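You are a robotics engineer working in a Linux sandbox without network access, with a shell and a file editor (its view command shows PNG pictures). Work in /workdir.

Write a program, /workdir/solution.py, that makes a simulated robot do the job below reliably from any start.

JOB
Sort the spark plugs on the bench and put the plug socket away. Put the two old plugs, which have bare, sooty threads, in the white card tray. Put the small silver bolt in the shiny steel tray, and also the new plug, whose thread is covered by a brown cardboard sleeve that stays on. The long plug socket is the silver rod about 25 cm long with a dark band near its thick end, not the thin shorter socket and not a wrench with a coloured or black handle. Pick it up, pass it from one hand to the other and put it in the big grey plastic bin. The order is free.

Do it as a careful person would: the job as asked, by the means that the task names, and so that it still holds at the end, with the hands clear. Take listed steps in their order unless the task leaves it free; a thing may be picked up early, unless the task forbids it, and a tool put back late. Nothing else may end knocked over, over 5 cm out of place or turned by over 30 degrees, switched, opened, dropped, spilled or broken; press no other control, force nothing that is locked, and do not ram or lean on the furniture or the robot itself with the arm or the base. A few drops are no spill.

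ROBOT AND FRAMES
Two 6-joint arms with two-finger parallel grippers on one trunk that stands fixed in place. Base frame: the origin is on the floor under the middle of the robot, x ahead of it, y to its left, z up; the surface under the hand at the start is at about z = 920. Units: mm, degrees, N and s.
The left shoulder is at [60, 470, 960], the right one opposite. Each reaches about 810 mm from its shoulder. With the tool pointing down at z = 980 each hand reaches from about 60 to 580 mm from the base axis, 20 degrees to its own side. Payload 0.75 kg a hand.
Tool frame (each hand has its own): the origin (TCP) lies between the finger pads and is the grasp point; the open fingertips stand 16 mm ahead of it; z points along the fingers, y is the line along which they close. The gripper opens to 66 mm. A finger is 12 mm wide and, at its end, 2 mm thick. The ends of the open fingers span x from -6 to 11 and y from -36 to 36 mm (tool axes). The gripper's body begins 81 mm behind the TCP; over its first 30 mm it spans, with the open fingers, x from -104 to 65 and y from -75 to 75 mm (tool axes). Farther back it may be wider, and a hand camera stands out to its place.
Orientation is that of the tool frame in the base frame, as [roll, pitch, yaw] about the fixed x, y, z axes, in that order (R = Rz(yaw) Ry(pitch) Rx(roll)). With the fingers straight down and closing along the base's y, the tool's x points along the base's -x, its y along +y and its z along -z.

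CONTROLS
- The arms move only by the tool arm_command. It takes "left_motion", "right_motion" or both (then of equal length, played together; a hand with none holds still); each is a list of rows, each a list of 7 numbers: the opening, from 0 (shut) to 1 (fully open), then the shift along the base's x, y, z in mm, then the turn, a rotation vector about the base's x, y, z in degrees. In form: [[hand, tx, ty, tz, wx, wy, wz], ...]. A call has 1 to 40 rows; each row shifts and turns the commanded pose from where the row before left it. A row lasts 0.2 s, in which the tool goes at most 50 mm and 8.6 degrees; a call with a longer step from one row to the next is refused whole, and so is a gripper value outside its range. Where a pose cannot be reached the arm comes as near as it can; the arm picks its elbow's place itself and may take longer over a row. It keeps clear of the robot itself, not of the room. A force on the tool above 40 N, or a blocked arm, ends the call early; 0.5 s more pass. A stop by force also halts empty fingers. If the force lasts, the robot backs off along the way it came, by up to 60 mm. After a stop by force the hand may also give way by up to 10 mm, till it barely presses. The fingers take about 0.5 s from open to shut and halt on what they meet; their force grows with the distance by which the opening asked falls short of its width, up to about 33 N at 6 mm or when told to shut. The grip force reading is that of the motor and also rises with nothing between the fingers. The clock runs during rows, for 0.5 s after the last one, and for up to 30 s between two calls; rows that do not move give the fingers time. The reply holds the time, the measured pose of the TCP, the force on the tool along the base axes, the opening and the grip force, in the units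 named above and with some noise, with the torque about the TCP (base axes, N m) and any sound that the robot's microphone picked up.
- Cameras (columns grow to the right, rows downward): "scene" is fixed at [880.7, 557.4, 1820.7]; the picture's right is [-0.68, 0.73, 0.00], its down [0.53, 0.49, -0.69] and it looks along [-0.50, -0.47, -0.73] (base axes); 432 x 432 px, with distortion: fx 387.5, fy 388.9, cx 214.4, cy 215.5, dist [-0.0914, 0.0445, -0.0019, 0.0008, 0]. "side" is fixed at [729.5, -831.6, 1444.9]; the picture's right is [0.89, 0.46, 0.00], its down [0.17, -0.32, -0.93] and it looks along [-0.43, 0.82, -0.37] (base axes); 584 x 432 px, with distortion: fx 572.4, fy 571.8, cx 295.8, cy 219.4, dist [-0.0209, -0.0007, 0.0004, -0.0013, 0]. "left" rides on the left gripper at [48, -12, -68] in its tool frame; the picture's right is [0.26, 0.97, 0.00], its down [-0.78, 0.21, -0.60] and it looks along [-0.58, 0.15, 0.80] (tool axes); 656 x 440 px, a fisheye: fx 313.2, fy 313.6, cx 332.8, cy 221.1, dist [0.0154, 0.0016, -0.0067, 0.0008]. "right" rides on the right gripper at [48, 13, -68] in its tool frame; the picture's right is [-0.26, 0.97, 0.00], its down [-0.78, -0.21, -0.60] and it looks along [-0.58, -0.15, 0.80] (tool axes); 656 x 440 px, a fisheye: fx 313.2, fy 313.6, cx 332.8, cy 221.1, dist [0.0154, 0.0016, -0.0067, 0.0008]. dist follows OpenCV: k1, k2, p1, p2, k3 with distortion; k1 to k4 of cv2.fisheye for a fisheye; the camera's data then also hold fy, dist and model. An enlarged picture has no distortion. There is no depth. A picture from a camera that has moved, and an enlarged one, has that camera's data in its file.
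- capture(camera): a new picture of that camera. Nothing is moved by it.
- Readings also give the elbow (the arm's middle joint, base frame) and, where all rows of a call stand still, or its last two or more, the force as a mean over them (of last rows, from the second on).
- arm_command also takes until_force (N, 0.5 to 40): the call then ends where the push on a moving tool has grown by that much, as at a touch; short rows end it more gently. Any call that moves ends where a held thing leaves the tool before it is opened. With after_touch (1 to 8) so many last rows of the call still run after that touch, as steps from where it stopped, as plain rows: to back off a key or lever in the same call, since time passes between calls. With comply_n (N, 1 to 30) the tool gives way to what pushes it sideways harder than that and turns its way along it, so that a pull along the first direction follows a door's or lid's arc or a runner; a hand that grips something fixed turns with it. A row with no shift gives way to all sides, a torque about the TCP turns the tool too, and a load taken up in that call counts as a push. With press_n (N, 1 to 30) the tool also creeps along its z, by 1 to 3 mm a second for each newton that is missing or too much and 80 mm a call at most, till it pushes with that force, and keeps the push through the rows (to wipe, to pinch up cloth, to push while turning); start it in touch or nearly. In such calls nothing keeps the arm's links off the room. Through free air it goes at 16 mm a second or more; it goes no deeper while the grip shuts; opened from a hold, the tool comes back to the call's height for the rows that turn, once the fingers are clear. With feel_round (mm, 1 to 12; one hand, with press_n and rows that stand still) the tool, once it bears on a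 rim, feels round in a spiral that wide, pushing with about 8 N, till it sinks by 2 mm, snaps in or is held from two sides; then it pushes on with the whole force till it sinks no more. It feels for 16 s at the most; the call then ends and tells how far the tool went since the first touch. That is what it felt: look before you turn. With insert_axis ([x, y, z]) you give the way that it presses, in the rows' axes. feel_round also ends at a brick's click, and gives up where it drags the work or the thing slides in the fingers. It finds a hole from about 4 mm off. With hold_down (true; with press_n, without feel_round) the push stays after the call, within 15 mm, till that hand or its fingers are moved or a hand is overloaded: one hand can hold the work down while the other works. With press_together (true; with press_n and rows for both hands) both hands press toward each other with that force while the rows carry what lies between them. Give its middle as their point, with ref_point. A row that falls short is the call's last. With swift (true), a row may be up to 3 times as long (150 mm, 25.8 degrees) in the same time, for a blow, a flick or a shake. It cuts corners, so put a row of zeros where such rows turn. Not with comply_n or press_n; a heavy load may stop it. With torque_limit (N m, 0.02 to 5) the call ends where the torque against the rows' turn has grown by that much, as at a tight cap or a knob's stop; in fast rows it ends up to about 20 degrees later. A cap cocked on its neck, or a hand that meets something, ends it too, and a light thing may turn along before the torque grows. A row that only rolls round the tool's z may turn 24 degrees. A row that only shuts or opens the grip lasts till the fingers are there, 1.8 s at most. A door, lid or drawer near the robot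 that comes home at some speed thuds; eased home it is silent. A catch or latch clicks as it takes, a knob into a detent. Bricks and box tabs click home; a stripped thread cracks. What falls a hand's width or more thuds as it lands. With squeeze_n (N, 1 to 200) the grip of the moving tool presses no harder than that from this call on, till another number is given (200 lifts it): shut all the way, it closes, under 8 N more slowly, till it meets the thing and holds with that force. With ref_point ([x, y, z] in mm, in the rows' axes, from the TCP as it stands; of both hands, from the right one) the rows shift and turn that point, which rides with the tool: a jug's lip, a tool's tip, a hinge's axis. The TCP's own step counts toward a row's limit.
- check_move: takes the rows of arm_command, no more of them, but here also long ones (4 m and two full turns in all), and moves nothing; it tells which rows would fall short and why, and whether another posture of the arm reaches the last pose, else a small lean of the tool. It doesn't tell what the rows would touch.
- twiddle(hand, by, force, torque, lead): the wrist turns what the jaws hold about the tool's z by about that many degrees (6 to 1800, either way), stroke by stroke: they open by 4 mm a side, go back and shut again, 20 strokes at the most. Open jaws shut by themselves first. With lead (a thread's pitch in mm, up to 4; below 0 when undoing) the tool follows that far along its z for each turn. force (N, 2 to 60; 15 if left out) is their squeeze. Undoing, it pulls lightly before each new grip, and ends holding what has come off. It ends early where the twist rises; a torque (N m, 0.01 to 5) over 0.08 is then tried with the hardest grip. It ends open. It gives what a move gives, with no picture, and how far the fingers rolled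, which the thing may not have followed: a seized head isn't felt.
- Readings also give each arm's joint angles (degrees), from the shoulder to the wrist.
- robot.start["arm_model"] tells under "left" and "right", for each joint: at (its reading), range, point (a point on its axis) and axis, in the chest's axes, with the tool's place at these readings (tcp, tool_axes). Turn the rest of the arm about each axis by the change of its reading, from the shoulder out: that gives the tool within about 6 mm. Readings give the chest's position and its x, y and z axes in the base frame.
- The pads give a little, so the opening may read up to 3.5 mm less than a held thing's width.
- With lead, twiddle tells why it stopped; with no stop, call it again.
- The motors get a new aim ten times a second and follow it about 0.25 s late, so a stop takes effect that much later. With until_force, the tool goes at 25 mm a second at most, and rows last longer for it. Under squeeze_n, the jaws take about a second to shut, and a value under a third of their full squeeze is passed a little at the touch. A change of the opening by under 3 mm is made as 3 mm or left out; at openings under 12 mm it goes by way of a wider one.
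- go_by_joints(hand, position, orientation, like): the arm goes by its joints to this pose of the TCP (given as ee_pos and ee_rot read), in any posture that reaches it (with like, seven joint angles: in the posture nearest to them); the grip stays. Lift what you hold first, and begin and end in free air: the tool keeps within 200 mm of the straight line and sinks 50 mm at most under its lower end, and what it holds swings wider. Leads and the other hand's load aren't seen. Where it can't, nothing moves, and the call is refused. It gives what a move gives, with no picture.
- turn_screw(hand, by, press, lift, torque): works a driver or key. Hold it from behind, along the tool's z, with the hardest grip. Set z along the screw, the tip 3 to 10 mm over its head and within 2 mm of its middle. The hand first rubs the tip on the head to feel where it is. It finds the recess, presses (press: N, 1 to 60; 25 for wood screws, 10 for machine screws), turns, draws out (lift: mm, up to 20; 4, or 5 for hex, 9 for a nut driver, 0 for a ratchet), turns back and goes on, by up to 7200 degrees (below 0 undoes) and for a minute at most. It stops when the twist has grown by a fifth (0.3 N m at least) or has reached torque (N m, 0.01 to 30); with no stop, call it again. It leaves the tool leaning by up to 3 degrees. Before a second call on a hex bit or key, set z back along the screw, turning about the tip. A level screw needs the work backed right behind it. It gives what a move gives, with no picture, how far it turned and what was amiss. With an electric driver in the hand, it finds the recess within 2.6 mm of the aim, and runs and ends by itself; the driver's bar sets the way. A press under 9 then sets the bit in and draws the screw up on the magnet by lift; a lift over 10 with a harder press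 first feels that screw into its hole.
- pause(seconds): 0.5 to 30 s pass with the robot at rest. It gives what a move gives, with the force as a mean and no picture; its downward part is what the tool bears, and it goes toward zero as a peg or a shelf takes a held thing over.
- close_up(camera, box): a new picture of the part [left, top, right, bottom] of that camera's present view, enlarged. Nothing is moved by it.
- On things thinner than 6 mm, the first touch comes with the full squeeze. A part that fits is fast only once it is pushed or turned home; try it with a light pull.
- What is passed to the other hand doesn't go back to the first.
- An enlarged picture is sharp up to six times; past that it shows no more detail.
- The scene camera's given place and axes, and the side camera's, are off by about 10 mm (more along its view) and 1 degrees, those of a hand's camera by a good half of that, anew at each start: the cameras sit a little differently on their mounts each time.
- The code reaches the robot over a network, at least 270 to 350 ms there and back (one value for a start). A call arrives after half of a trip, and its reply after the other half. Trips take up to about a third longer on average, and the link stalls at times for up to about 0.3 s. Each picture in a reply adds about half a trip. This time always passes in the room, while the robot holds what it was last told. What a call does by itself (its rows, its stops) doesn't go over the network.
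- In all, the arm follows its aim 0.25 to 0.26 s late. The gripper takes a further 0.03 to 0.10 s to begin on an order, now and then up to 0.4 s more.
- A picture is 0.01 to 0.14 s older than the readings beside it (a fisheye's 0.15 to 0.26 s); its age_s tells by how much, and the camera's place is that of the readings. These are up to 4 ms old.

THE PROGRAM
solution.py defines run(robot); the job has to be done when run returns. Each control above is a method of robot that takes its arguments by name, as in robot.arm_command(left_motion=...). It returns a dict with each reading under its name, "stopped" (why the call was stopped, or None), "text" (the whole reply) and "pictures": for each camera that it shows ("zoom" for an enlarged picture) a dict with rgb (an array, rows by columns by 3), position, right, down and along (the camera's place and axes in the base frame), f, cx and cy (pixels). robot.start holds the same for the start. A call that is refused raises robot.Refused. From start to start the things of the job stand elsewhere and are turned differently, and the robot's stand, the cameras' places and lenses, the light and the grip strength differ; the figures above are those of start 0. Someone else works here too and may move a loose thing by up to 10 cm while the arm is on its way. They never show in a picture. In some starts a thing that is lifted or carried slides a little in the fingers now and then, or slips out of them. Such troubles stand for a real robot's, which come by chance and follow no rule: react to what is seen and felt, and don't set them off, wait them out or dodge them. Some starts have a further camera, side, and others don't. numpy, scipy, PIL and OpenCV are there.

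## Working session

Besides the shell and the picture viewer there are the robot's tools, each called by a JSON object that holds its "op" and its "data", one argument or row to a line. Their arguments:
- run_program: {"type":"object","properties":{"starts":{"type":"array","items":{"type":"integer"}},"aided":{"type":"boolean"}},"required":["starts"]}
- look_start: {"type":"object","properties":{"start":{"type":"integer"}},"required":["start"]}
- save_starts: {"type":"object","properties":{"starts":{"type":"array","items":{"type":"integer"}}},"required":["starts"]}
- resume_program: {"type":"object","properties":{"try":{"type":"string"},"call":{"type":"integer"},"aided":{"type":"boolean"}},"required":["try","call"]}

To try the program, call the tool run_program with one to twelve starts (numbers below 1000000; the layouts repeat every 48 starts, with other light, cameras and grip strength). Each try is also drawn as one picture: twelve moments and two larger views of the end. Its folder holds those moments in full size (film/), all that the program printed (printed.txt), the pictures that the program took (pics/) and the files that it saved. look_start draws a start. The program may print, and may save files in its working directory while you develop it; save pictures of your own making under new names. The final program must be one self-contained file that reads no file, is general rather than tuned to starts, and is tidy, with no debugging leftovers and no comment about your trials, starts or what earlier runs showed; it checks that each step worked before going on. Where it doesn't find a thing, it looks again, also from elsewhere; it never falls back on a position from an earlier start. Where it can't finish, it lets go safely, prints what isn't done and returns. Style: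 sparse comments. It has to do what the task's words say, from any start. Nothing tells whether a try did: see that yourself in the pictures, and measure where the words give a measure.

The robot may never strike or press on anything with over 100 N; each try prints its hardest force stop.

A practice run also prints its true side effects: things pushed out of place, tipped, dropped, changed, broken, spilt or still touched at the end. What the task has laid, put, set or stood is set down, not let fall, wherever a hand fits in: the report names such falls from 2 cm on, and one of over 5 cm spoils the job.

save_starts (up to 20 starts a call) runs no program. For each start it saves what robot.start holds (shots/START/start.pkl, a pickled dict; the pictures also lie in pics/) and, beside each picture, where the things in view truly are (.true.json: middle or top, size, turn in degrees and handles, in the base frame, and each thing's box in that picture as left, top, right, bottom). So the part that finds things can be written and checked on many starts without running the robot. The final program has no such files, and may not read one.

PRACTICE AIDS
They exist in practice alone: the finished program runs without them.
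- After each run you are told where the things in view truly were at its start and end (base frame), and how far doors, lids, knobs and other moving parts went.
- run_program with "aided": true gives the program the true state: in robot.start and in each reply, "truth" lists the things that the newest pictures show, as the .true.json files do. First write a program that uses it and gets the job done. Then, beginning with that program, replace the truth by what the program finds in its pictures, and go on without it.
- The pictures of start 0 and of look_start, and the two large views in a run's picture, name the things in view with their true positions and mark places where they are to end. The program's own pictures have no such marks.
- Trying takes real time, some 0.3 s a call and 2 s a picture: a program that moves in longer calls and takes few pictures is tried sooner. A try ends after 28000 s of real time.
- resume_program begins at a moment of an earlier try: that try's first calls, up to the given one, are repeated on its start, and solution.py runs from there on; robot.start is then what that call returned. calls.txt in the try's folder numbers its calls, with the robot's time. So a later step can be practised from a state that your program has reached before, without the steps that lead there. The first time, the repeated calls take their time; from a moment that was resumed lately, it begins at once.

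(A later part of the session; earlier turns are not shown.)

```bash
cd /workdir/dev; cat p4_plan.py
```

```text
# ---------------------------------------------------------------- clearance

DOWN = turn(1, 180)
ALONG = np.array([1.0, 0.0, 0.0])
BODY_POINTS = np.concatenate(BODY)
UNFIT = 100.0  # a cost from here on marks a plan that can't be carried out


class Capsule:
    def __init__(self, a, b, radius):
        self.a, self.way, self.radius = np.float32(a), np.float32(b - a), radius
        self.top = max(a[2], b[2]) + radius

    def distance(self, points, over):
        d = points - self.a
        d -= np.clip(d @ self.way / (self.way @ self.way), 0, 1)[:, None] * self.way
        return np.sqrt(np.einsum('ij,ij->i', d, d)) - self.radius


class Box:
    """A container: solid, except for a hand that is over it, which has its walls to keep from."""

    def __init__(self, thing):
        self.thing, self.top = thing, BENCH + thing.kind.height

    def distance(self, points, over):
        out = self.thing.outside(points[:, :2])
        out = np.where(self.thing.outside(over) < 0, np.maximum(-out - 2.5, out - 45), out)
        above = points[:, 2] - self.top
        return np.hypot(np.maximum(out, 0), np.maximum(above, 0)) + np.minimum(np.maximum(out, above), 0)


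def obstacle(thing):
    if thing.kind.home is None:
        return Box(thing)
    half, radius = thing.kind.size
    return Capsule(*carry(thing.axis, [(radius - half) * ALONG, (half - radius) * ALONG]), radius)


def gap(obstacles, points, tool):
    """For each pose of the tool, the least distance between its points and the obstacles."""
    least = np.full(points.shape[:2], 40, np.float32)
    points = points.astype(np.float32)
    for ceiling in (BENCH + 60, np.inf):
        group = [o for o in obstacles if (o.top < BENCH + 35) == np.isfinite(ceiling)]
        rows, columns = np.nonzero(points[..., 2] < min(ceiling, max([o.top for o in group], default=0) + 40))
        if len(rows):
            some, over = points[rows, columns], tool[:, :2, 3].astype(np.float32)[rows]
            least[rows, columns] = np.min([least[rows, columns]] + [o.distance(some, over) for o in group], 0)
    return least.min(1)


def spine(kind):
    """Points along a thing's axis."""
    half = kind.size[0] - 0.6 * kind.size[1]
    return np.linspace(-half, half, int(half / 7) + 2)[:, None] * ALONG


def shortfall(slack, wanted):
    return 4 * (np.maximum(wanted - slack, 0) / wanted) ** 2 + UNFIT * (slack < 0)


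def grip_of(along, pitch, flip, bite):
    """The tool's pose in the frame of a thing's axis, with the fingertips' lower corner by bite past that axis."""
    R = turn(2, flip) @ turn(1, pitch) @ DOWN
    depth = (bite - 5 * abs(np.sin(np.radians(pitch)))) / np.cos(np.radians(pitch))
    point = PAD - np.multiply.outer(depth, UP)
    return pose(R, np.multiply.outer(along, ALONG) - (R @ point[..., None])[..., 0])


def bite_on_bench(kind, roll):
    roll = np.radians(roll)
    return (kind.height - (kind.size[1] + 1) * abs(np.sin(roll))) / np.cos(roll)


def backed(tool, distance):
    return shifted(tool, -distance * tool[..., :3, 2])


def way_in(tool, rise, back=55):
    """The poses by which the tool comes to a place, ending with it."""
    above = shifted(tool, rise)
    return [backed(above, back), above, shifted(tool, rise / 2), tool]


class Grasp:
    """A hand's hold on a thing; grip is the tool's pose in the frame of the thing's axis, up to a roll about it."""

    def __init__(self, hand, kind, grip):
        self.hand, self.kind, self.grip = hand, kind, grip

    def points(self, tool):
        return carry(tool @ inverse(self.grip), spine(self.kind))


# ---------------------------------------------------------------- planning

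Plan = collections.namedtuple('Plan', 'cost X way grasp')


class Planner:
    """Searches for hand poses that the arms reach and that keep clear of the things."""

    def __init__(self, rig, rng):
        self.rig, self.rng = rig, rng

    def room(self, q, tool, opening, obstacles):
        """The distance of a hand and its forearm from the obstacles and the bench."""
        wrist = tool[:, :3, 3] - WRIST * tool[:, :3, 2]
        forearm = wrist - FOREARM / 3 * (turn(2, q[:, 0]) @ turn(1, q[:, 1] + q[:, 2]))[..., 2]
        body = np.concatenate([carry(tool, BODY_POINTS), forearm[:, None] - 45 * UP], 1)
        points = np.concatenate([carry(tool, np.concatenate(fingers(opening))), body], 1)
        return np.minimum(gap(obstacles, points, tool), body[..., 2].min(1) - BENCH - 8)

    def strain(self, hand, tools, opening, obstacles, grasp=None, wanted=12):
        """The cost of a row of poses: the worst of them counts."""
        joints = [self.rig.joints(hand, tool) for tool in tools]
        cost = shortfall(np.min([joint_room(q) for q in joints], 0), 8)
        fit = cost < UNFIT
        cost[~fit] += UNFIT
        cost += (np.maximum(62 - np.min([q[:, 2] for q in joints], 0), 0) / 13) ** 2
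        if fit.any():
            slack = [self.room(q[fit], tool[fit], opening, obstacles) for q, tool in zip(joints, tools)]
            if grasp:
                slack += [gap(obstacles, grasp.points(tool)[fit], tool[fit]) - grasp.kind.size[1] for tool in tools]
            cost[fit] += shortfall(np.min(slack, 0), wanted)
        return cost

    def search(self, cost, low, high, choices=(), seed=None):
        """Minimises cost between bounds; the entries listed in choices take only one of their bounds."""
        low, high, choices = np.array(low, float), np.array(high, float), list(choices)
        spread = (high - low) / 7
        spread[choices] = 0

        def score(X):
            return -in_batches(cost, np.clip(X, low, high), 400)

        if seed is not None:
            found, marks = evolve(score, [seed], spread / 5, self.rng, 8, 30, 0.2)
            return np.clip(found[0], low, high), -marks[0]
        best = np.zeros((0, len(low)))
        for effort in (1, 4):
            seeds = self.rng.uniform(low, high, (1000 * effort, len(low)))
            seeds[:, choices] = np.where(seeds > (low + high) / 2, high, low)[:, choices]
            seeds = evolve(score, seeds[np.argsort(-score(seeds))[:12 * effort]], spread, self.rng, 7, 14, 0.3)[0]
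            best, marks = evolve(score, np.r_[best[:1], seeds[:2 + effort]], spread / 3, self.rng, 14, 30, 0.1)
            if not 5 < -marks[0] < 2.5 * UNFIT:
                break
        return np.clip(best[0], low, high), -marks[0]

    def pick(self, hand, thing, X, obstacles):
        """The grasp, the way to it and their cost, for X = (along, pitch, flip, roll)."""
        along, pitch, flip, roll = X.T
        kind = thing.kind
        grasp = Grasp(hand, kind, grip_of(along, pitch, flip, bite_on_bench(kind, roll)))
        rise = 25 if thing.within is None else thing.within.kind.height + 8
        way = way_in(thing.axis @ pose(turn(0, roll)) @ grasp.grip, rise * UP)
        cost = (self.strain(hand, way, kind.opening, obstacles) + ((along - kind.hold[1]) / kind.hold[3]) ** 2
                + (pitch / 35) ** 2 + (roll / 12) ** 2)
        return grasp, way, cost

    def lay(self, grasp, site, X, obstacles):
        """The way to set a thing down at a site and its cost, for X = (x, y, yaw, roll, slope, lift)."""
        x, y, yaw, roll, slope, lift = X.T
        kind, opening, lift = grasp.kind, grasp.kind.opening - 9, np.maximum(lift, 0)
        tool = site.frame @ pose(turn(2, yaw) @ turn(1, slope) @ turn(0, roll), np.c_[x, y, 0 * x]) @ grasp.grip
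        lowest = np.minimum(carry(tool, np.concatenate(fingers(opening)[:2]))[..., 2].min(1),
                            grasp.points(tool)[..., 2].min(1) - kind.height)
        fall = BENCH - lowest - kind.height + lift
        tool = shifted(tool, np.outer(BENCH + 2 - lowest + lift, UP))
        way = way_in(tool, np.outer(np.maximum(max(site.kind.height, 20) + 9 - lift, 10), UP))
        ends = carry(inverse(site.frame), grasp.points(tool)[:, [0, -1]])[..., :2]
        cost = (self.strain(grasp.hand, way, opening, obstacles, grasp, 9) + (roll / 25) ** 2 + (fall / 7) ** 2
                + np.maximum(fall - 13, 0) + (x / 40) ** 2 + (y / 40) ** 2
                + shortfall((site.kind.size - abs(ends)).min((1, 2)) - kind.size[1] - 2, 6))
        if site.awaits > 1:
            cost += (np.maximum(15 + kind.size[0] * abs(np.sin(np.radians(yaw))) - abs(y), 0) / 7) ** 2
        return way, cost

    def lean(self, grasp, crate, X, obstacles):
        """The way to lay the plug socket from the bin's back wall up onto its front lip, and its cost.

        X = (y, yaw, end, roll, tilt, lift); tilt and lift raise it from where it will rest.
        """
        y, yaw, end, roll, tilt, lift = X.T
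        tilt, lift = np.maximum(tilt, 0), np.maximum(lift, 0)
        R = turn(2, yaw) @ turn(1, -17 - tilt)
        foot = np.c_[0 * y - 102, y - 120 * np.sin(np.radians(yaw)), 13 + lift]
        axis = crate.frame @ pose(R @ turn(2, end) @ turn(0, roll), foot + SOCKET.size[0] * R[..., 0])
        way = way_in(axis @ grasp.grip, crate.frame[:3, :3] @ [14, 0, 140], 0)
        fall = lift + 2.1 * tilt
        cost = (self.strain(grasp.hand, way[1:], SOCKET.opening, obstacles) + (fall / 6) ** 2
                + np.maximum(fall - 13, 0) + (roll / 30) ** 2 + (y / 20) ** 2 + (yaw / 8) ** 2)
        return way, cost

    def put(self, site):
        """The function that plans a thing's way into this site, with its bounds and choices."""
        if site.kind is BIN:
            return self.lean, [-25, -10, 0, -35, -3, -5], [25, 10, 180, 35, 9, 18], [2]
        x, y = site.kind.size - 15
        return self.lay, [-x, -y, -200, -50, -20, -15], [x, y, 200, 50, 20, 35], []

    def plan_put(self, grasp, site, obstacles, seed=None):
        lay, low, high, choices = self.put(site)
        X, cost = self.search(lambda X: lay(grasp, site, X, obstacles)[1], low, high, choices, seed)
        return Plan(cost, X, [tool[0] for tool in lay(grasp, site, X[None], obstacles)[0]], grasp)

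    def plan_pick(self, hand, thing, site, obstacles, seed=None, reach=None):
        """Plans a grasp; with a site, one that also suits setting the thing down there."""
        reach = reach or thing.kind.hold[0:3:2]
        lay, low, high, choices = self.put(site) if site else (None, [], [], [])

        def cost(X):
            grasp, _, total = self.pick(hand, thing, X[:, :4], obstacles)
            return total + (lay(grasp, site, X[:, 4:], obstacles)[1] if site else 0)

        X, total = self.search(cost, [reach[0], -50, 0, -35, *low], [reach[1], 40, 180, 35, *high],
                               [2, *(4 + i for i in choices)], seed)
        grasp, way, _ = self.pick(hand, thing, X[None, :4], obstacles)
        return Plan(total, X, [tool[0] for tool in way], Grasp(hand, thing.kind, grasp.grip[0]))

    def plan_taking(self, hand, crate, obstacles, flip):
        """Plans the receiving hand's grasp on the plug socket's dark band so that it suits the bin."""
        _, low, high, _ = self.put(crate)

        def grasp(X):
            return Grasp(hand, SOCKET, grip_of(X[..., 0], X[..., 1], flip + 0 * X[..., 0], 11))

        def cost(X):
            return self.lean(grasp(X), crate, X[:, 2:], obstacles)[1] + (X[:, 0] / 30) ** 2 + (X[:, 1] / 35) ** 2

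        X, total = self.search(cost, [35, -45, *low], [70, 45, *high], [4])
        return Plan(total, X, None, grasp(X))

    def plan_meeting(self, giving, taking, obstacles):
        """Plans the handover; its way holds the giving and the receiving hand's pose."""
        skin = np.concatenate(fingers(SOCKET.opening) + fingers(FULL_OPEN) + BODY)
        angles = np.arange(0, 361, 10)
        berth = cKDTree(carry(giving.grip, skin)).query(carry(pose(turn(0, angles)) @ taking.grip, skin))[0].min(1)
        berth -= 10 + np.maximum(80 - np.minimum(angles, 360 - angles), 0)

        def poses(X):
            axis = pose(turn(2, X[..., 3]) @ turn(1, X[..., 4]) @ turn(0, X[..., 5]), X[..., :3])
            return axis @ giving.grip, axis @ pose(turn(0, X[..., 6])) @ taking.grip

        def cost(X):
            giver, taker = poses(X)
            rod = giving.points(giver)
            return (self.strain(giving.hand, [giver, backed(giver, 70)], FULL_OPEN, obstacles, wanted=25)
                    + self.strain(taking.hand, [taker, backed(taker, 70)], FULL_OPEN, obstacles, wanted=25)
                    + shortfall(np.minimum(gap(obstacles, rod, giver), rod[..., 2].min(1) - BENCH - 30) - 15, 25)
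                    + shortfall(np.interp(X[:, 6], angles, berth), 18)
                    + ((X[:, 2] - BENCH) / 110) ** 2 + (X[:, 4] / 12) ** 2 + ((X[:, 0] - 450) / 90) ** 2)

        X, total = self.search(cost, [360, -200, BENCH + 70, -200, -20, -80, 80], [520, 200, BENCH + 260, 200, 20, 80, 280])
        return Plan(total, X, poses(X), taking)

    def plan_receiving(self, giving, crate, obstacles):
        """The best handover of the plug socket from this grasp."""
        options = []
        for flip in (0, 180):
            taking = self.plan_taking(OTHER[giving.hand], crate, obstacles, flip)
            if taking.cost < UNFIT:
                meeting = self.plan_meeting(giving, taking.grasp, obstacles)
                taking = meeting._replace(cost=meeting.cost + taking.cost)
            options.append(taking)
        return min(options, key=lambda plan: plan.cost)

    def plan_look(self, hand, point, distance, obstacles):
        """Plans a pose from which the hand's camera sees a point clear of the fingers."""
        camera = self.rig.mounts[hand][:3, 3]
        sight = camera + np.outer(np.linspace(0, distance, 12), turn(1, -14) @ UP)

        def tool(X):
            R = turn(2, X[..., 0]) @ turn(1, -X[..., 1]) @ turn(2, X[..., 2] - X[..., 0]) @ turn(1, -14) @ DOWN
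            return pose(R, point - R @ sight[-1])

        def cost(X):
            T = tool(X)
            blocked = gap(obstacles, carry(T, sight[:-2]), pose(p=np.tile(point, (len(X), 1))))
            return (self.strain(hand, [T], FULL_OPEN, obstacles, wanted=35) + (X[:, 1] / 20) ** 2
                    + (self.rig.joints(hand, T)[:, 5] / 90) ** 2 + np.maximum(25 - blocked, 0) / 8)

        X, total = self.search(cost, [-180, 0, -150], [180, 50, 150])
        return Plan(total, X, [tool(X)], None)

    def route(self, hand, start, goal, opening, obstacles, grasp):
        """Corners of a way through free air between two sets of joint angles."""
        shares = np.linspace(0, 1, 21)[:, None]
        bends = np.stack([np.interp(shares[:, 0], [0, 0.2, 0.8, 1], peak) for peak in np.eye(4)[1:3]], 1)
        straight = start + shares * (goal - start)

        def slack(Q):
            tool = self.rig.tool(hand, Q)
            points = np.concatenate([carry(tool, [PAD])] + ([grasp.points(tool)] if grasp else []), 1)
            least = np.minimum(self.room(Q, tool, opening, obstacles), gap(obstacles, points, tool) - 8)
            return np.min([least, points[..., 2].min(1) - BENCH - 25, points[..., 0].min(1) - 120], 0), tool[:, :3, 3]

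        ends, tips = slack(np.array([start, goal]))

        def cost(X):
            Q = straight + bends @ X.reshape(-1, 2, 6)
            least, tip = slack(Q.reshape(-1, 6))
            wanted = np.minimum((ends - 3 + 0.2 * length(tip[:, None] - tips)).min(1), 28)
            lacking = np.maximum(wanted - least, 0).reshape(len(X), -1).max(1)
            return lacking + np.maximum(-joint_room(Q[:, [4, 16]]), 0).sum(1) + length(X) / 40

        X = np.zeros(12)
        if cost(X[None])[0] > 0:
            seeds = np.outer([0, 8, 16, 28], np.tile([0, -1, -0.3, 0, 0.6, 0], 2))
            spread = np.tile([6, 10, 10, 6, 10, 8], 2)
            found, marks = evolve(lambda X: -in_batches(cost, X, 30), seeds, spread, self.rng, 9, 16, 0.15)
            X = found[0]
            if marks[0] < -22:
                raise Trouble(f'no free way for the {hand} arm')
        return [*(straight + bends @ X.reshape(2, 6))[[4, 16]], goal]
```

```bash
cd /workdir/dev; cat p5_arm.py p6_sight.py
```

```text
# ---------------------------------------------------------------- moving

def steps_between(A, B, stride, angle):
    change = between(A, B)
    return int(np.ceil(max(length(change[:3]) / stride, length(change[3:]) / angle, 1e-3)))


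def along_path(corners, stride):
    """Joint angles along straight legs between corners, at most about a stride apart at the tool."""
    path = []
    for a, b in zip(corners, corners[1:]):
        tools = forward(np.linspace(a, b, 9))[0]
        longest = max(length(np.diff(tools[:, :3, 3], axis=0)).max() * 8 / stride, length(b - a) / 7, 1e-3)
        path += list(np.linspace(a, b, int(np.ceil(longest)) + 1)[1:])
    return path


class Arm:
    """One arm. Each joint rests short of its aim by a lag that depends on the way it came; the lags are learned."""

    def __init__(self, robot, hand, rig):
        self.robot, self.hand, self.rig = robot, hand, rig
        self.read(robot.start)
        self.aim, self.opening, self.grasp = self.q, FULL_OPEN, None
        self.lag_rising = np.array([-0.2, -0.5, 0.3, -0.1, -0.4, -0.2])
        self.lag_falling = np.array([0.2, 1.6, 1.2, 0.2, 0.0, 0.2])

    def read(self, reply):
        R = Rotation.from_euler('xyz', reply[f'{self.hand}_ee_rot'], degrees=True).as_matrix()
        self.q = backward(pose(R, reply[f'{self.hand}_ee_pos'] - SHOULDER[self.hand]))
        self.width = reply[f'{self.hand}_grip_width']

    @property
    def tool(self):
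        return self.rig.tool(self.hand, self.q)

    def parts(self):
        return arm_parts(self.hand, self.tool, self.rig.elbow(self.hand, self.q), self.width)

    def load(self):
        """The hull of what the hand holds, as a list."""
        if not self.grasp:
            return []
        return [block(self.tool @ inverse(self.grasp.grip), self.grasp.kind.size[[0, 1, 1]] + 5)]

    def obstacles(self):
        tool, elbow = self.tool, self.rig.elbow(self.hand, self.q)
        tip, base, palm, wrist = carry(tool, [(0, 0, 0), (0, 0, -50), (-15, 0, -105), (0, 0, -WRIST)])
        held = [Capsule(*self.grasp.points(tool)[[0, -1]], 10)] if self.grasp else []
        return held + [Capsule(tip, base, 22), Capsule(palm, (palm + wrist) / 2, 80), Capsule(wrist, elbow, 50)]

    def send(self, aims):
        rows, last = [], forward(self.aim)[0]
        for aim in aims:
            T = forward(aim)[0]
            count = steps_between(last, T, 48, 8.3)
            rows += [[float(np.clip(self.opening / FULL_OPEN, 0, 1)), *map(float, between(last, T) / count)]] * count
            last = T
        for i in range(0, len(rows), 40):
            reply = self.robot.arm_command(**{f'{self.hand}_motion': rows[i:i + 40]})
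            self.read(reply)
            if reply['stopped'] or 'out of reach' in reply['text']:
                self.aim = self.q
                raise Stopped(f'the {self.hand} arm was stopped ({reply["stopped"] or "out of reach"})')
        self.aim = aims[-1]

    @staticmethod
    def sag(q):
        """The share of the shoulder's lag that grows with the arm's reach."""
        T = forward(q)[0]
        return np.eye(6)[1] * 0.007 * (length(T[:2, 3] - WRIST * T[:2, 2]) - 400)

    def follow(self, corners, stride=40, free=True):
        """Goes through these joint angles; only a move that ends in free air tells about the lags."""
        path = along_path([self.q, *corners], stride)
        for left in (4, 3, 2, 1, 0):
            try:
                return self.play(path, free)
            except Stopped as stop:
                # with the elbow nearly straight, the joints' friction alone can read as an overload
                if not left or 'force' not in str(stop) or self.q[2] > 65:
                    raise
                passed = min(length(np.array(path) - self.q).argmin() + 1, len(path) - 1)
                path = along_path([self.q, *path[passed:]], stride)

    def play(self, path, free):
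        at, aim, way, aims = self.q, self.aim, np.zeros(6), []
        for q in path:
            moves = abs(q - at) > 0.1
            way, at = np.where(moves, np.sign(q - at), way), np.where(moves, q, at)
            aim = np.where(moves, q - np.where(way > 0, self.lag_rising, self.lag_falling + self.sag(q)), aim)
            aims.append(aim)
        self.send(aims + [aim])
        if free:
            lag = np.clip(self.q - self.aim, -4, 5)
            self.lag_rising += 0.6 * (way > 0) * (lag - self.lag_rising)
            self.lag_falling += 0.6 * (way < 0) * (lag - self.sag(self.q) - self.lag_falling)

    def miss(self, T):
        return (carry(self.tool, [PAD]) - carry(T, [PAD]))[0]

    def slide(self, tools, stride=20, free=True):
        self.follow([self.rig.joints(self.hand, T) for T in tools], stride, free)

    def home_in(self, T, tolerance=3):
        for _ in range(4):
            if length(self.miss(T)) > tolerance:
                self.slide([T])

    def set_opening(self, opening):
        self.opening = opening
        self.send([self.aim] * 3)

# ---------------------------------------------------------------- looking

WORK_LOW, WORK_HIGH = np.array([250.0, -720.0]), np.array([790.0, 720.0])


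class Sight:
    """Takes pictures and gives them as views with corrected poses, blind where the robot is in the way."""

    def __init__(self, robot, arms, rig, rng):
        self.robot, self.arms, self.rig, self.rng = robot, arms, rig, rng
        self.scene = robot.start['pictures']['scene']
        self.size = np.array(self.scene['rgb'].shape[1::-1])
        self.chart = None

    def zoom(self, low, high):
        box = [int(v) for v in (*np.maximum(low, 0), *np.minimum(high, self.size))]
        return self.robot.close_up(camera='scene', box=box)['pictures']['zoom']

    def from_scene(self, picture):
        return View(picture, self.rig.scene(), [part for arm in self.arms.values() for part in arm.parts() + arm.load()])

    def overview(self):
        """The whole bench, stitched out of close-ups. The first one is kept as the chart of its grain."""
        pixels = project(self.scene, self.rig.scene(), Grid(WORK_LOW, WORK_HIGH, 20).points()).reshape(-1, 2)
        side = self.size.min() / 4
        cells, counts = np.unique(pixels[((pixels > 0) & (pixels < self.size - 12)).all(1)] // side, axis=0, return_counts=True)
        view = self.from_scene(stitch([self.zoom(cell * side - 3, cell * side + side + 3) for cell in cells[counts > 3]]))
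        self.chart = self.chart or view
        return view

    def around(self, point, radius=250):
        eye = self.rig.scene()
        half = min(self.scene['f'] * radius / length(point - eye[:3, 3]), self.size.min() / 2)
        middle = np.clip(project(self.scene, eye, point), half, self.size - half)
        return self.from_scene(self.zoom(middle - half, middle + half))

    def capture(self, arm):
        return self.robot.capture(camera=arm.hand)['pictures'][arm.hand]

    def from_hand(self, arm, picture=None):
        """A view from a hand's camera; each one that matches the chart improves the rig's calibration."""
        picture, hand = picture or self.capture(arm), arm.hand
        other = self.arms[OTHER[hand]]
        view = View(picture, self.rig.eye(hand, arm.q),
                    arm.parts()[:2 * len(FINGER)] + arm.load() + other.parts() + other.load())
        spread = [12, 12, 8, 4, 4, 4] if len(self.rig.matches[hand]) < 2 else [5, 5, 4, 1, 1, 1]
        self.chart.eye = self.rig.scene()
        fit, points = match_grain(view, self.chart, np.array(spread, float), self.rng)
        if fit > 0.4:
            self.rig.learn(hand, arm.q, view.eye, self.chart.eye, points, self.rng)
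        view.eye, self.chart.eye = self.rig.eye(hand, arm.q), self.rig.scene()
        return view


def contained(marks):
    """A thing's marks for a container's floor instead of the bench."""
    return [('dark', z, points, -weight) if look == 'wood' else (look, z, points, weight)
            for look, z, points, weight in marks if look != 'clear' and (look != 'wood' or weight > 0)]


class Bench:
    """What lies where."""

    def __init__(self, rng):
        self.rng, self.things, self.hints = rng, [], []

    def first(self, kind):
        return next((thing for thing in self.things if thing.kind is kind), None)

    def missing(self):
        wanted = list(WANTED)
        for thing in self.things:
            wanted.remove(thing.kind)
        return wanted

    def obstacles(self, but=None):
        return [obstacle(thing) for thing in self.things if thing is not but]

    def blind(self, views, kind, but=None, within=None):
        """The views without the things that may hide one of this kind or be taken for it."""
        others = [t for t in self.things if t is not but and t is not within and (kind.home or not t.kind.home)]
        parts = [t.hull(2) for t in others] + (within.walls() if within else [])
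        return [view.without(parts) for view in views]

    def search(self, views, low=WORK_LOW, high=WORK_HIGH):
        """Looks on the bare bench for what is missing; doubtful finds are noted as hints."""
        for kind in self.missing():
            for thing in spot(kind, self.blind(views, kind), low, high, self.rng)[:1]:
                if thing.score > kind.sure:
                    self.things.append(thing)
                elif thing.score > kind.sure - 0.15:
                    self.hints.append(thing.place[:2])

    def move(self, thing, place):
        if not thing.kind.home:
            place = np.r_[place[:2], thing.place[2] + (place[2] - thing.place[2] + 90) % 180 - 90]
        change = Thing(thing.kind, place).frame @ inverse(thing.frame)
        for content in self.things:
            if content.within is thing:
                content.place = np.r_[(change @ content.frame)[:2, 3], content.place[2] + place[2] - thing.place[2]]
        thing.place = place

    def track(self, thing, views):
        """Follows a thing to where the views show it; forgets it if they show that it is gone."""
        kind = thing.kind
        views = self.blind(views, kind, thing)
        found, shown = settle(kind, views[:1], [thing.place], 4, self.rng)
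        if len(views) > 1 and (shown < 0.8 or found.score < kind.sure):
            found, shown = settle(kind, views, [thing.place], 4, self.rng)
        if shown < 0.5:
            return False
        if found.score < max(kind.sure + 0.05, 0.7):
            for other in spot(kind, views, thing.place[:2] - 115, thing.place[:2] + 115, self.rng, count=1):
                if other.score > max(found.score + 0.06, kind.sure - 0.06):
                    found = other
        if found.score > kind.sure - 0.12:
            self.move(thing, found.place)
            return True
        if shown > 0.75:
            self.things.remove(thing)
        return False

    def update(self, views, middle=None):
        """Tracks all that stands on the bare bench, or only what is near a point; returns what was seen."""
        near = [t for t in self.things if not t.within and (middle is None or t.outside(middle[:2]) < 200)]
        return [t for t in sorted(near, key=lambda t: WANTED.index(t.kind)) if self.track(t, views)]
```

```bash
cd /workdir/dev; cat p7_job.py dbg.py build.sh
```

```text
# ---------------------------------------------------------------- the job

PARKED = np.array([0.0, -30.0, 92.0, 0.0, 112.0, 0.0])
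ORDER = [NEW_PLUG, BOLT, OLD_PLUG, SOCKET]


class Job:
    def __init__(self, robot):
        self.robot, self.rng = robot, np.random.default_rng(0)
        self.rig = Rig(robot.start['pictures']['scene'])
        self.arms = {hand: Arm(robot, hand, self.rig) for hand in SIDE}
        self.sight = Sight(robot, self.arms, self.rig, self.rng)
        self.planner, self.bench = Planner(self.rig, self.rng), Bench(self.rng)
        self.receiver = None
        self.tries = collections.Counter()

    # moving about

    def go(self, arm, q):
        if abs(q - arm.q).max() > 2.5:
            obstacles = self.bench.obstacles() + self.arms[OTHER[arm.hand]].obstacles()
            opening = max(arm.width, arm.opening)
            arm.follow(self.planner.route(arm.hand, arm.q, q, opening, obstacles, arm.grasp))

    def travel(self, arm, tool):
        self.go(arm, self.rig.joints(arm.hand, tool))
        arm.home_in(tool, 6)

    def park(self, *arms):
        for arm in arms or self.arms.values():
            self.go(arm, PARKED)

    def work_with(self, hand):
        self.park(self.arms[OTHER[hand]])
        return self.arms[hand]

    # getting to know the bench

    def look_at(self, xy, hands=SIDE, distance=250):
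        """A close view of a spot from the nearest hand that gets one."""
        point = np.r_[xy, BENCH]
        for hand in sorted(hands, key=lambda hand: length(point - SHOULDER[hand])):
            plan = self.planner.plan_look(hand, point, distance, self.bench.obstacles())
            if plan.cost < UNFIT:
                arm = self.work_with(hand)
                self.travel(arm, plan.way[0])
                return self.sight.from_hand(arm)
        return None

    def calibrate(self):
        self.park()
        self.sight.overview()
        for hand, arm in self.arms.items():
            pictures = [self.robot.start['pictures'][hand], self.sight.capture(arm)]
            for x, y, yaw in ((370, 400, 0), (400, 270, -35), (330, 200, -70), (380, 520, 30)):
                if len(self.rig.matches[hand]) < 2:
                    arm.slide([pose(turn(2, yaw * SIDE[hand]) @ turn(1, -10) @ DOWN, (x, y * SIDE[hand], 1160))], 40)
                    pictures.append(self.sight.capture(arm))
                    if len(pictures) == 3:
                        self.rig.fit_mount(hand, pictures, self.rng)
                    self.sight.from_hand(arm, pictures[-1])
            if not self.rig.matches[hand]:
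                raise Trouble(f"the {hand} hand's camera doesn't show the bench")
            self.park(arm)

    def face_bin(self):
        """Tells the bin's low front from its back by a look from above."""
        crate = self.bench.first(BIN)
        view = crate and self.look_at(crate.place[:2], distance=340)
        if view and self.bench.track(crate, [view]):
            crate.place = settle(BIN, [view], [crate.place, crate.place + [0, 0, 180]], 3, self.rng)[0].place

    def find_missing(self):
        pass

    # handling

    def approach(self, arm, target, plan, replan):
        """Brings the hand close over a thing or container, looking and planning anew till that stays put."""
        for _ in range(5):
            if plan.cost >= UNFIT:
                raise Trouble(f'the {target.kind.name} is out of reach')
            self.travel(arm, plan.way[0])
            shift = self.look_again(arm, target)
            plan = replan(plan.X if shift < 15 else None)
            change = between(arm.tool, plan.way[0])
            if plan.cost >= UNFIT or length(change[:3]) > 30 or length(change[3:]) > 15:
                continue
            if not arm.grasp:
                arm.opening = target.kind.opening
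            arm.slide(plan.way[:2])
            arm.home_in(plan.way[1])
            return plan
        raise Trouble(f"the {target.kind.name} doesn't keep still")

    def look_again(self, arm, target):
        """Looks at a target and its surroundings; tells how far it has moved."""
        before, middle = target.place[:2], target.frame[:3, 3]
        self.bench.update([self.sight.from_hand(arm), self.sight.around(middle)], middle)
        if target not in self.bench.things:
            self.bench.hints.append(before)
            raise Trouble(f'the {target.kind.name} is gone')
        return length(target.place[:2] - before)

    def check_hold(self, arm):
        if not 3 < arm.width < 2 * arm.grasp.kind.size[1] + 9:
            raise Trouble(f"the {arm.grasp.kind.name} isn't in the {arm.hand} hand")

    def pick_up(self, arm, thing, plan, replan):
        arm.opening = FULL_OPEN
        plan = self.approach(arm, thing, plan, replan)
        way = plan.way
        arm.slide([way[2], shifted(way[3], -2 * UP)], 10, free=False)
        short = arm.miss(way[3])[2]
        if short > 8:
            raise Trouble(f'the fingers stand on something by the {thing.kind.name}')
        if short > 0:
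            arm.slide([shifted(way[3], -(2 + min(short, 4)) * UP)], free=False)
        arm.set_opening(0)
        self.bench.things.remove(thing)
        arm.grasp = plan.grasp
        self.check_hold(arm)
        self.withdraw(arm, way)
        self.check_hold(arm)

    def withdraw(self, arm, way):
        arm.slide(way[2:0:-1])
        arm.home_in(way[1], 6)
        arm.slide(way[:1])

    def set_down(self, arm, site):
        grasp = arm.grasp

        def replan(seed):
            return self.planner.plan_put(grasp, site, self.bench.obstacles(), seed)

        way = self.approach(arm, site, replan(None), replan).way
        self.check_hold(arm)
        for tool in way[2:]:
            arm.slide([tool], 12, free=False)
            if arm.miss(tool)[2] > 12:
                raise Trouble(f'the {grasp.kind.name} meets something over the {site.kind.name}')
        self.let_go(arm, site)
        self.withdraw(arm, way)

    def let_go(self, arm, site):
        axis = arm.tool @ inverse(arm.grasp.grip)
        thing = Thing(arm.grasp.kind, [*axis[:2, 3], np.degrees(np.arctan2(axis[1, 0], axis[0, 0]))])
        thing.within, arm.grasp = site, None
        self.bench.things.append(thing)
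        arm.set_opening(max(arm.width + 11, 22))

    def sort(self, thing):
        home = self.bench.first(thing.kind.home)
        home.awaits = sum(t.kind.home is home.kind and t.within is not home for t in self.bench.things)

        def plan_for(hand, seed=None):
            return self.planner.plan_pick(hand, thing, home, self.bench.obstacles(thing), seed)

        plans = []
        for hand in sorted(SIDE, key=lambda hand: length(home.frame[:3, 3] - SHOULDER[hand])):
            if not plans or plans[0].cost > 3:
                plans.append(plan_for(hand))
        plan = min(plans, key=lambda plan: plan.cost)
        arm = self.work_with(plan.grasp.hand)
        self.pick_up(arm, thing, plan, lambda seed: plan_for(arm.hand, seed))
        self.set_down(arm, home)
        arm.set_opening(FULL_OPEN)
        self.sight.from_hand(arm)

    def pass_on(self, rod):
        crate = self.bench.first(BIN)

        def plan_for(hand, seed=None):
            return self.planner.plan_pick(hand, rod, None, self.bench.obstacles(rod), seed, (-60, -15))

        options = []
        for hand in SIDE:
            plan = plan_for(hand)
            if plan.cost < UNFIT:
                later = self.planner.plan_receiving(plan.grasp, crate, self.bench.obstacles(rod))
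                plan = plan._replace(cost=plan.cost + later.cost)
            options.append(plan)
        plan = min(options, key=lambda plan: plan.cost)
        giver = self.work_with(plan.grasp.hand)
        taker = self.arms[OTHER[giver.hand]]
        self.pick_up(giver, rod, plan, lambda seed: plan_for(giver.hand, seed))
        meeting = self.planner.plan_receiving(giver.grasp, crate, self.bench.obstacles())
        if meeting.cost >= UNFIT:
            raise Trouble('the hands have no room to meet')
        giving, taking = meeting.way
        self.travel(giver, giving)
        taking = giver.tool @ inverse(giving) @ taking
        taker.opening = FULL_OPEN
        self.travel(taker, backed(taking, 70))
        self.sight.from_hand(taker)
        self.check_hold(giver)
        taker.opening = 50
        taker.slide([backed(taking, 35), taking])
        taker.home_in(taking)
        taker.set_opening(0)
        taker.grasp = meeting.grasp
        self.check_hold(taker)
        giver.grasp = None
        giver.set_opening(50)
        self.receiver = taker.hand
        giver.slide([backed(giver.tool, 35), backed(giver.tool, 70)])
        self.park(giver)
        self.set_down(taker, crate)
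        taker.set_opening(FULL_OPEN)
        self.sight.from_hand(taker)

    def work(self):
        self.calibrate()
        self.bench.search([self.sight.chart])
        self.face_bin()
        for kind in ORDER:
            for thing in [t for t in self.bench.things if t.kind is kind]:
                self.pass_on(thing) if kind is SOCKET else self.sort(thing)
        self.park()
        self.sight.overview()


def run(robot):
    Job(robot).work()

# ---- dev only
import pickle, time, traceback, os
np.set_printoptions(suppress=True, linewidth=220, precision=1)
NAMES = {OLD_PLUG: ['old number 1 spark plug', 'old number 2 spark plug'], NEW_PLUG: ['new spark plug'], BOLT: ['coil bolt'], SOCKET: ['long spark plug socket'], WHITE_TRAY: ['white card tray'], STEEL_TRAY: ['steel parts tray'], BIN: ['parts bin']}
ALLN = sum(NAMES.values(), [])
class Spy:
    def __init__(s, robot):
        s.r, s.start, s.Refused, s.n, s.job, s.t = robot, robot.start, robot.Refused, 0, None, 0
        s.T = {t['name']: t for t in robot.start.get('truth') or []}; s.f = open('log.txt', 'w'); s.g = open('force.txt', 'w')
    def log(s, *a): print('#%d %.0fs' % (s.n, s.t), *a, file=s.f, flush=True)
    def __getattr__(s, name):
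        def call(**k):
            r = getattr(s.r, name)(**k); s.n += 1; s.t = r.get('time', s.t)
            if r.get('stopped') or 'out of reach' in r['text'] or 'sound' in r['text'] or 'heard' in r['text']:
                s.log('!!', [l[:130] for l in r['text'].split('\n') if not l.startswith(('left_', 'right_', 'chest', 'time', 'left joints', 'right joints', 'stops so'))], 'elbows', r['left_joint angles'][3], r['right_joint angles'][3])
            if name == 'arm_command':
                h = list(k)[0].split('_')[0]; print(s.n, h, *r[h + '_joint angles'], *r[h + '_ft_force'], file=s.g, flush=True)
            for t in r.get('truth') or []:
                if t['name'] in ALLN:
                    old = s.T.get(t['name']); s.T[t['name']] = t
                    held = [a for a in s.job.arms.values() if a.grasp and t['name'] in NAMES[a.grasp.kind]]
                    if old and not held and length(np.subtract(old['centre'], t['centre'])) > 4:
                        s.log('  truth moved', t['name'], old['centre'], t['centre'], t['yaw'], 'tilt', t['tilt'], 'hands', r.get('left_ee_pos'), r.get('right_ee_pos'))
            return r
        return call
SPY = None
def watch(cls, name, after):
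    f = getattr(cls, name)
    def g(self, *a, **k):
        t = time.process_time(); r = f(self, *a, **k); m = after(self, r, *a, **k)
        if m is not None: SPY.log(name, m, '(%.1fs)' % (time.process_time() - t) if time.process_time() - t > 1 else '')
        return r
    setattr(cls, name, g)
def err(t):
    c = [SPY.T[n]['centre'] for n in NAMES.get(t.kind, []) if n in SPY.T]
    return '%s%s%s' % (t.kind.name, t.place.round(), ' err%s' % min((t.place[:2] - x[:2] for x in c), key=length).round() if c else '')
def keep(v, tag, extra=None):
    p = dict(v.picture); p['rgb'] = cv2.imencode('.png', p['rgb'])[1]
    j = SPY.job
    pickle.dump(dict(n=SPY.n, tag=tag, pic=p, eye=v.eye, seen=cv2.imencode('.png', v.seen)[1], T=dict(SPY.T), extra=extra,
                     things=[(t.kind.name, t.place, t.within.kind.name if t.within else None) for t in j.bench.things],
                     arms={h: (a.tool, a.width, a.grasp and (a.grasp.kind.name, a.grasp.grip)) for h, a in j.arms.items()}), open('v%03d_%s.pkl' % (SPY.n, tag), 'wb'))
def inhand(a):
    if not a.grasp: return ''
    ax = a.tool @ inverse(a.grasp.grip); c = [SPY.T[n] for n in NAMES[a.grasp.kind] if n in SPY.T]
    if not c: return ''
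    t = min(c, key=lambda t: length(ax[:3, 3] - t['centre']))
    return 'held err%s slope %.0f/%.0f' % (np.round(t['centre'] - ax[:3, 3]), np.degrees(np.arccos(ax[2, 0])), t['tilt'])
_mg = match_grain
def match_grain(view, chart, spread, rng):
    e = view.eye; r = _mg(view, chart, spread, rng); d = between(e, view.eye); SPY.fit = 'fit %.2f %.1fmm %.1fdeg' % (r[0], length(d[:3]), length(d[3:])); return r
watch(Sight, 'from_hand', lambda s, r, a, *x: (keep(r, a.hand), '%s %s %s' % (a.hand, SPY.fit, inhand(a)))[1])
watch(Sight, 'from_scene', lambda s, r, p: keep(r, 'over' if 'covered' in p else 'scene'))
watch(Rig, 'fit_mount', lambda s, r, *a: '%.2f' % r)
watch(Bench, 'search', lambda s, r, *a, **k: [err(t) + ' %.2f' % t.score for t in s.things] + [k.name for k in s.missing()])
watch(Bench, 'move', lambda s, r, t, p: None)
watch(Job, 'look_again', lambda s, r, a, t, *x: '%s shift %.1f' % (err(t), r))
watch(Job, 'approach', lambda s, r, a, t, *x: '%s %s cost %.1f %s miss %s' % (a.hand, t.kind.name, r.cost, r.X.round(), a.miss(r.way[1])))
watch(Job, 'check_hold', lambda s, r, a: '%s w %.1f %s' % (a.hand, a.width, inhand(a)))
watch(Planner, 'route', lambda s, r, h, a, b, *x: 'bent %s' % (r[0] - (a + .2 * (b - a))).round() if length(r[0] - (a + .2 * (b - a))) > .1 else None)
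_so = Arm.set_opening
def set_opening(a, o):
    SPY.log('grip', a.hand, '%.0f' % o, 'pad', carry(a.tool, [PAD])[0]); _so(a, o)
Arm.set_opening = set_opening
def print(*a, **k):
    import builtins
    if 'file' not in k: SPY.log('PRINT', *a)
    builtins.print(*a, **k)
_init = Job.__init__
def init(j, robot): _init(j, robot); SPY.job = j
Job.__init__ = init
_run = run
def run(robot):
    global SPY
    SPY = Spy(robot); t = time.time()
    try: _run(SPY)
    except Exception:
        SPY.log(traceback.format_exc()[-700:]); raise SystemExit('crash, see log')
    finally: SPY.log('end cpu %.0f wall %.0f' % (time.process_time(), time.time() - t))
#!/bin/bash
cd /workdir/dev; cat p[1-8]_*.py "$@" > ../solution.py; python3 -m py_compile ../solution.py && wc -l ../solution.py
```

```bash
cd /workdir; ls; ls runs | tail -20; ls runs/013_start22 | head -80; grep -v 'fit_mount\|grip .* 66' runs/013_start22/log.txt | cut -c1-260; cat dev/lib.py; cat dev/t7.py | head -40
```

```text
__pycache__
dev
pics
runs
shots
solution.py
start0
004_start8
005_start2
006_start2
007_start1
007_start10
007_start12
007_start18
007_start21
007_start22
007_start25
007_start30
007_start5
007_start9
008_start0
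009_start0
010_start0
011_start0
012_start0
013_start0
013_start22
calls.txt
film
film.png
force.txt
log.txt
pics
printed.txt
solution.py
v010_over.pkl
v013_left.pkl
v015_left.pkl
v019_right.pkl
v021_right.pkl
v024_right.pkl
v027_left.pkl
v028_scene.pkl
v036_left.pkl
v037_scene.pkl
v046_left.pkl
v048_left.pkl
v049_scene.pkl
v057_left.pkl
v058_scene.pkl
v067_left.pkl
v069_left.pkl
v070_scene.pkl
#13 10s from_hand left fit 0.59 13.2mm 2.8deg  
#15 14s from_hand left fit 0.60 4.0mm 0.5deg  
#19 21s from_hand right fit 0.79 20.3mm 7.2deg  
#21 25s from_hand right fit 0.75 3.0mm 0.1deg  
#22 29s search ['bin[ 514. -250.   86.] err[8. 8.] 0.75', 'white tray[655. -11. 356.] err[ 5. 10.] 0.89', 'steel tray[636. 264. 185.] err[ 1. 10.] 0.96', 'plug socket[530. 331.  91.] err[1. 6.] 0.70', 'new plug[470. 158. 358.] err[5. 6.] 0.92', 'old plug[471. 
#24 52s from_hand right fit 0.78 2.8mm 0.3deg  
#27 62s from_hand left fit 0.54 1.4mm 0.8deg  
#28 62s look_again new plug[475. 156. 355.] err[10.  4.] shift 6.3 (2.7s)
#30 69s approach left new plug cost 1.0 [ -5. -29.   0.   0.   7.  14. 180.  -5.   2.  -1.] miss [-1.4 -0.8  2.5] (2.8s)
#31 71s grip left 0 pad [471.2 155.4 922. ]
#32 72s check_hold left w 14.8 held err[-9. -5.  0.] slope 89/92 
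#34 76s check_hold left w 14.8 held err[-9. -4.  0.] slope 90/92 
#36 79s from_hand left fit 0.46 2.6mm 0.3deg held err[-7. -8. -0.] slope 90/92 
#37 79s look_again steel tray[635. 262. 186.] err[0. 8.] shift 2.1 
#39 84s approach left steel tray cost 0.2 [  5. -15. 180.   0.   1.  -5.] miss [ 0.9 -1.2  0.3] 
#39 84s check_hold left w 14.8 held err[-8. -8. -0.] slope 90/91 
#41 87s grip left 26 pad [626.9 276.9 926.1]
#46 94s from_hand left fit 0.48 1.2mm 0.2deg  
#48 100s from_hand left fit 0.55 1.0mm 0.4deg  
#49 100s look_again bolt[521.  89.  35.] err[6. 5.] shift 1.2 (2.3s)
#50 105s approach left bolt cost 2.7 [  -5.  -23.    0.  -14.    2.   20. -185.    1.   -9.  -10.] miss [-0.6  0.1 -1. ] (2.4s)
#52 108s grip left 0 pad [517.4  88.1 925.2]
#53 110s check_hold left w 10.4 held err[-5. -6.  0.] slope 90/81 
#55 113s check_hold left w 10.4 held err[-5. -6. -0.] slope 90/81 
#57 116s from_hand left fit 0.48 1.3mm 0.3deg held err[-3. -6. -2.] slope 79/92 
#58 116s look_again steel tray[635. 260. 186.] err[0. 6.] shift 0.8 
#60 121s approach left steel tray cost 0.3 [  3.  14. 193.  -4. -10.  -9.] miss [ 1.8  0.1 -0.1] 
#60 121s check_hold left w 10.4 held err[-4. -8. -1.] slope 79/92 
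#62 124s grip left 22 pad [629.8 247.2 929.1]
#67 131s from_hand left fit 0.48 0.9mm 0.1deg  
#69 143s from_hand left fit 0.70 1.3mm 0.1deg  
#70 143s ^^^^^^^^^^^^^^^^^^^^^^^^^^^^^^^^^^^^^^^^^^^
  File "solution.py", line 1331, in pick_up
    plan = self.approach(arm, thing, plan, replan)
  File "solution.py", line 1476, in g
    t = time.process_time(); r = f(self, *a, **k); m = after(self, r, *a, **k)
                                 ~^^^^^^^^^^^^^^^
  File "solution.py", line 1304, in approach
    shift = self.look_again(arm, target)
  File "solution.py", line 1476, in g
    t = time.process_time(); r = f(self, *a, **k); m = after(self, r, *a, **k)
                                 ~^^^^^^^^^^^^^^^
  File "solution.py", line 1322, in look_again
    raise Trouble(f'the {target.kind.name} is gone')
<run_path>.Trouble: the old plug is gone

#70 143s end cpu 47 wall 217
import pickle,sys,glob,time,os
for f in sorted(glob.glob('/workdir/dev/p[1-9]_*.py')): exec(compile(open(f).read(),f,'exec'))
np.set_printoptions(suppress=True,linewidth=220,precision=2)
def rq(r,h): return backward(pose(Rotation.from_euler('xyz',r[h+'_ee_rot'],degrees=True).as_matrix(),r[h+'_ee_pos']-SHOULDER[h]))
def loadrun(name):
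    f=glob.glob(f'/workdir/runs/00[47]_start{name}/log.pkl')[0]
    L=pickle.load(open(f,'rb'));rig=Rig(L['start']['pictures']['scene'])
    rig.errors,rig.mounts=pickle.load(open(f.replace('log.pkl','rig.pkl'),'rb'))
    L['T']={t['name']:t for t in reversed(L['start']['truth'])}
    return L,rig
RUNS=[0,2,8,1,5,9,10,12,18,21,22,25,30]
def patch(pic,eye,T,ax,bx,step,grid=10):
    a,b=np.meshgrid(np.arange(*ax,step),np.arange(*bx,step))
    U=project(pic,eye,carry(T,np.stack([a,b,0*a],-1)))
    im=cv2.remap(pic['rgb'],U[...,0],U[...,1],cv2.INTER_CUBIC);g=im.copy()
    if grid:
        for v in range(-200,200,grid):
            c=(255,0,0) if v%50==0 else (0,255,255)
            cv2.line(g,(int((v-ax[0])/step),0),(int((v-ax[0])/step),3000),c);cv2.line(g,(0,int((v-bx[0])/step)),(3000,int((v-bx[0])/step)),c)
    return cv2.addWeighted(im,.78,g,.22,0)
exec(open('lib.py').read())
NAMES={OLD_PLUG:['old number 1 spark plug','old number 2 spark plug'],NEW_PLUG:['new spark plug'],BOLT:['coil bolt'],SOCKET:['long spark plug socket'],WHITE_TRAY:['white card tray'],STEEL_TRAY:['steel parts tray'],BIN:['parts bin']}
YAW={OLD_PLUG:90,NEW_PLUG:87,BOLT:90,SOCKET:90,WHITE_TRAY:0,STEEL_TRAY:0,BIN:-90}
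def show(k,fs,T):
    o=[]
    for f in fs:
        t=min((T[n] for n in NAMES[k]),key=lambda t:length(f.place[:2]-t['centre'][:2]));d=length(f.place[:2]-t['centre'][:2])
        per=180 if k in(WHITE_TRAY,STEEL_TRAY) else 360
        a=(f.place[2]-t['yaw']-YAW[k]+per/2)%per-per/2
        o.append('%.2f(%d,%d)'%(f.score,d,a) if d<30 else '[%.2f]'%f.score)
    return k.name[:5]+' '+' '.join(o)
if __name__=='__main__':
  for s in RUNS:
    L,rig=loadrun(s);v=View(stitch(L['tiles']),rig.scene());rng=np.random.default_rng(0);t=time.time()
    print(s,' | '.join(show(k,spot(k,[v],(250,-720),(790,720),rng,count=len(NAMES[k])+1),L['T']) for k in NAMES),'%.0fs'%(time.time()-t))
```

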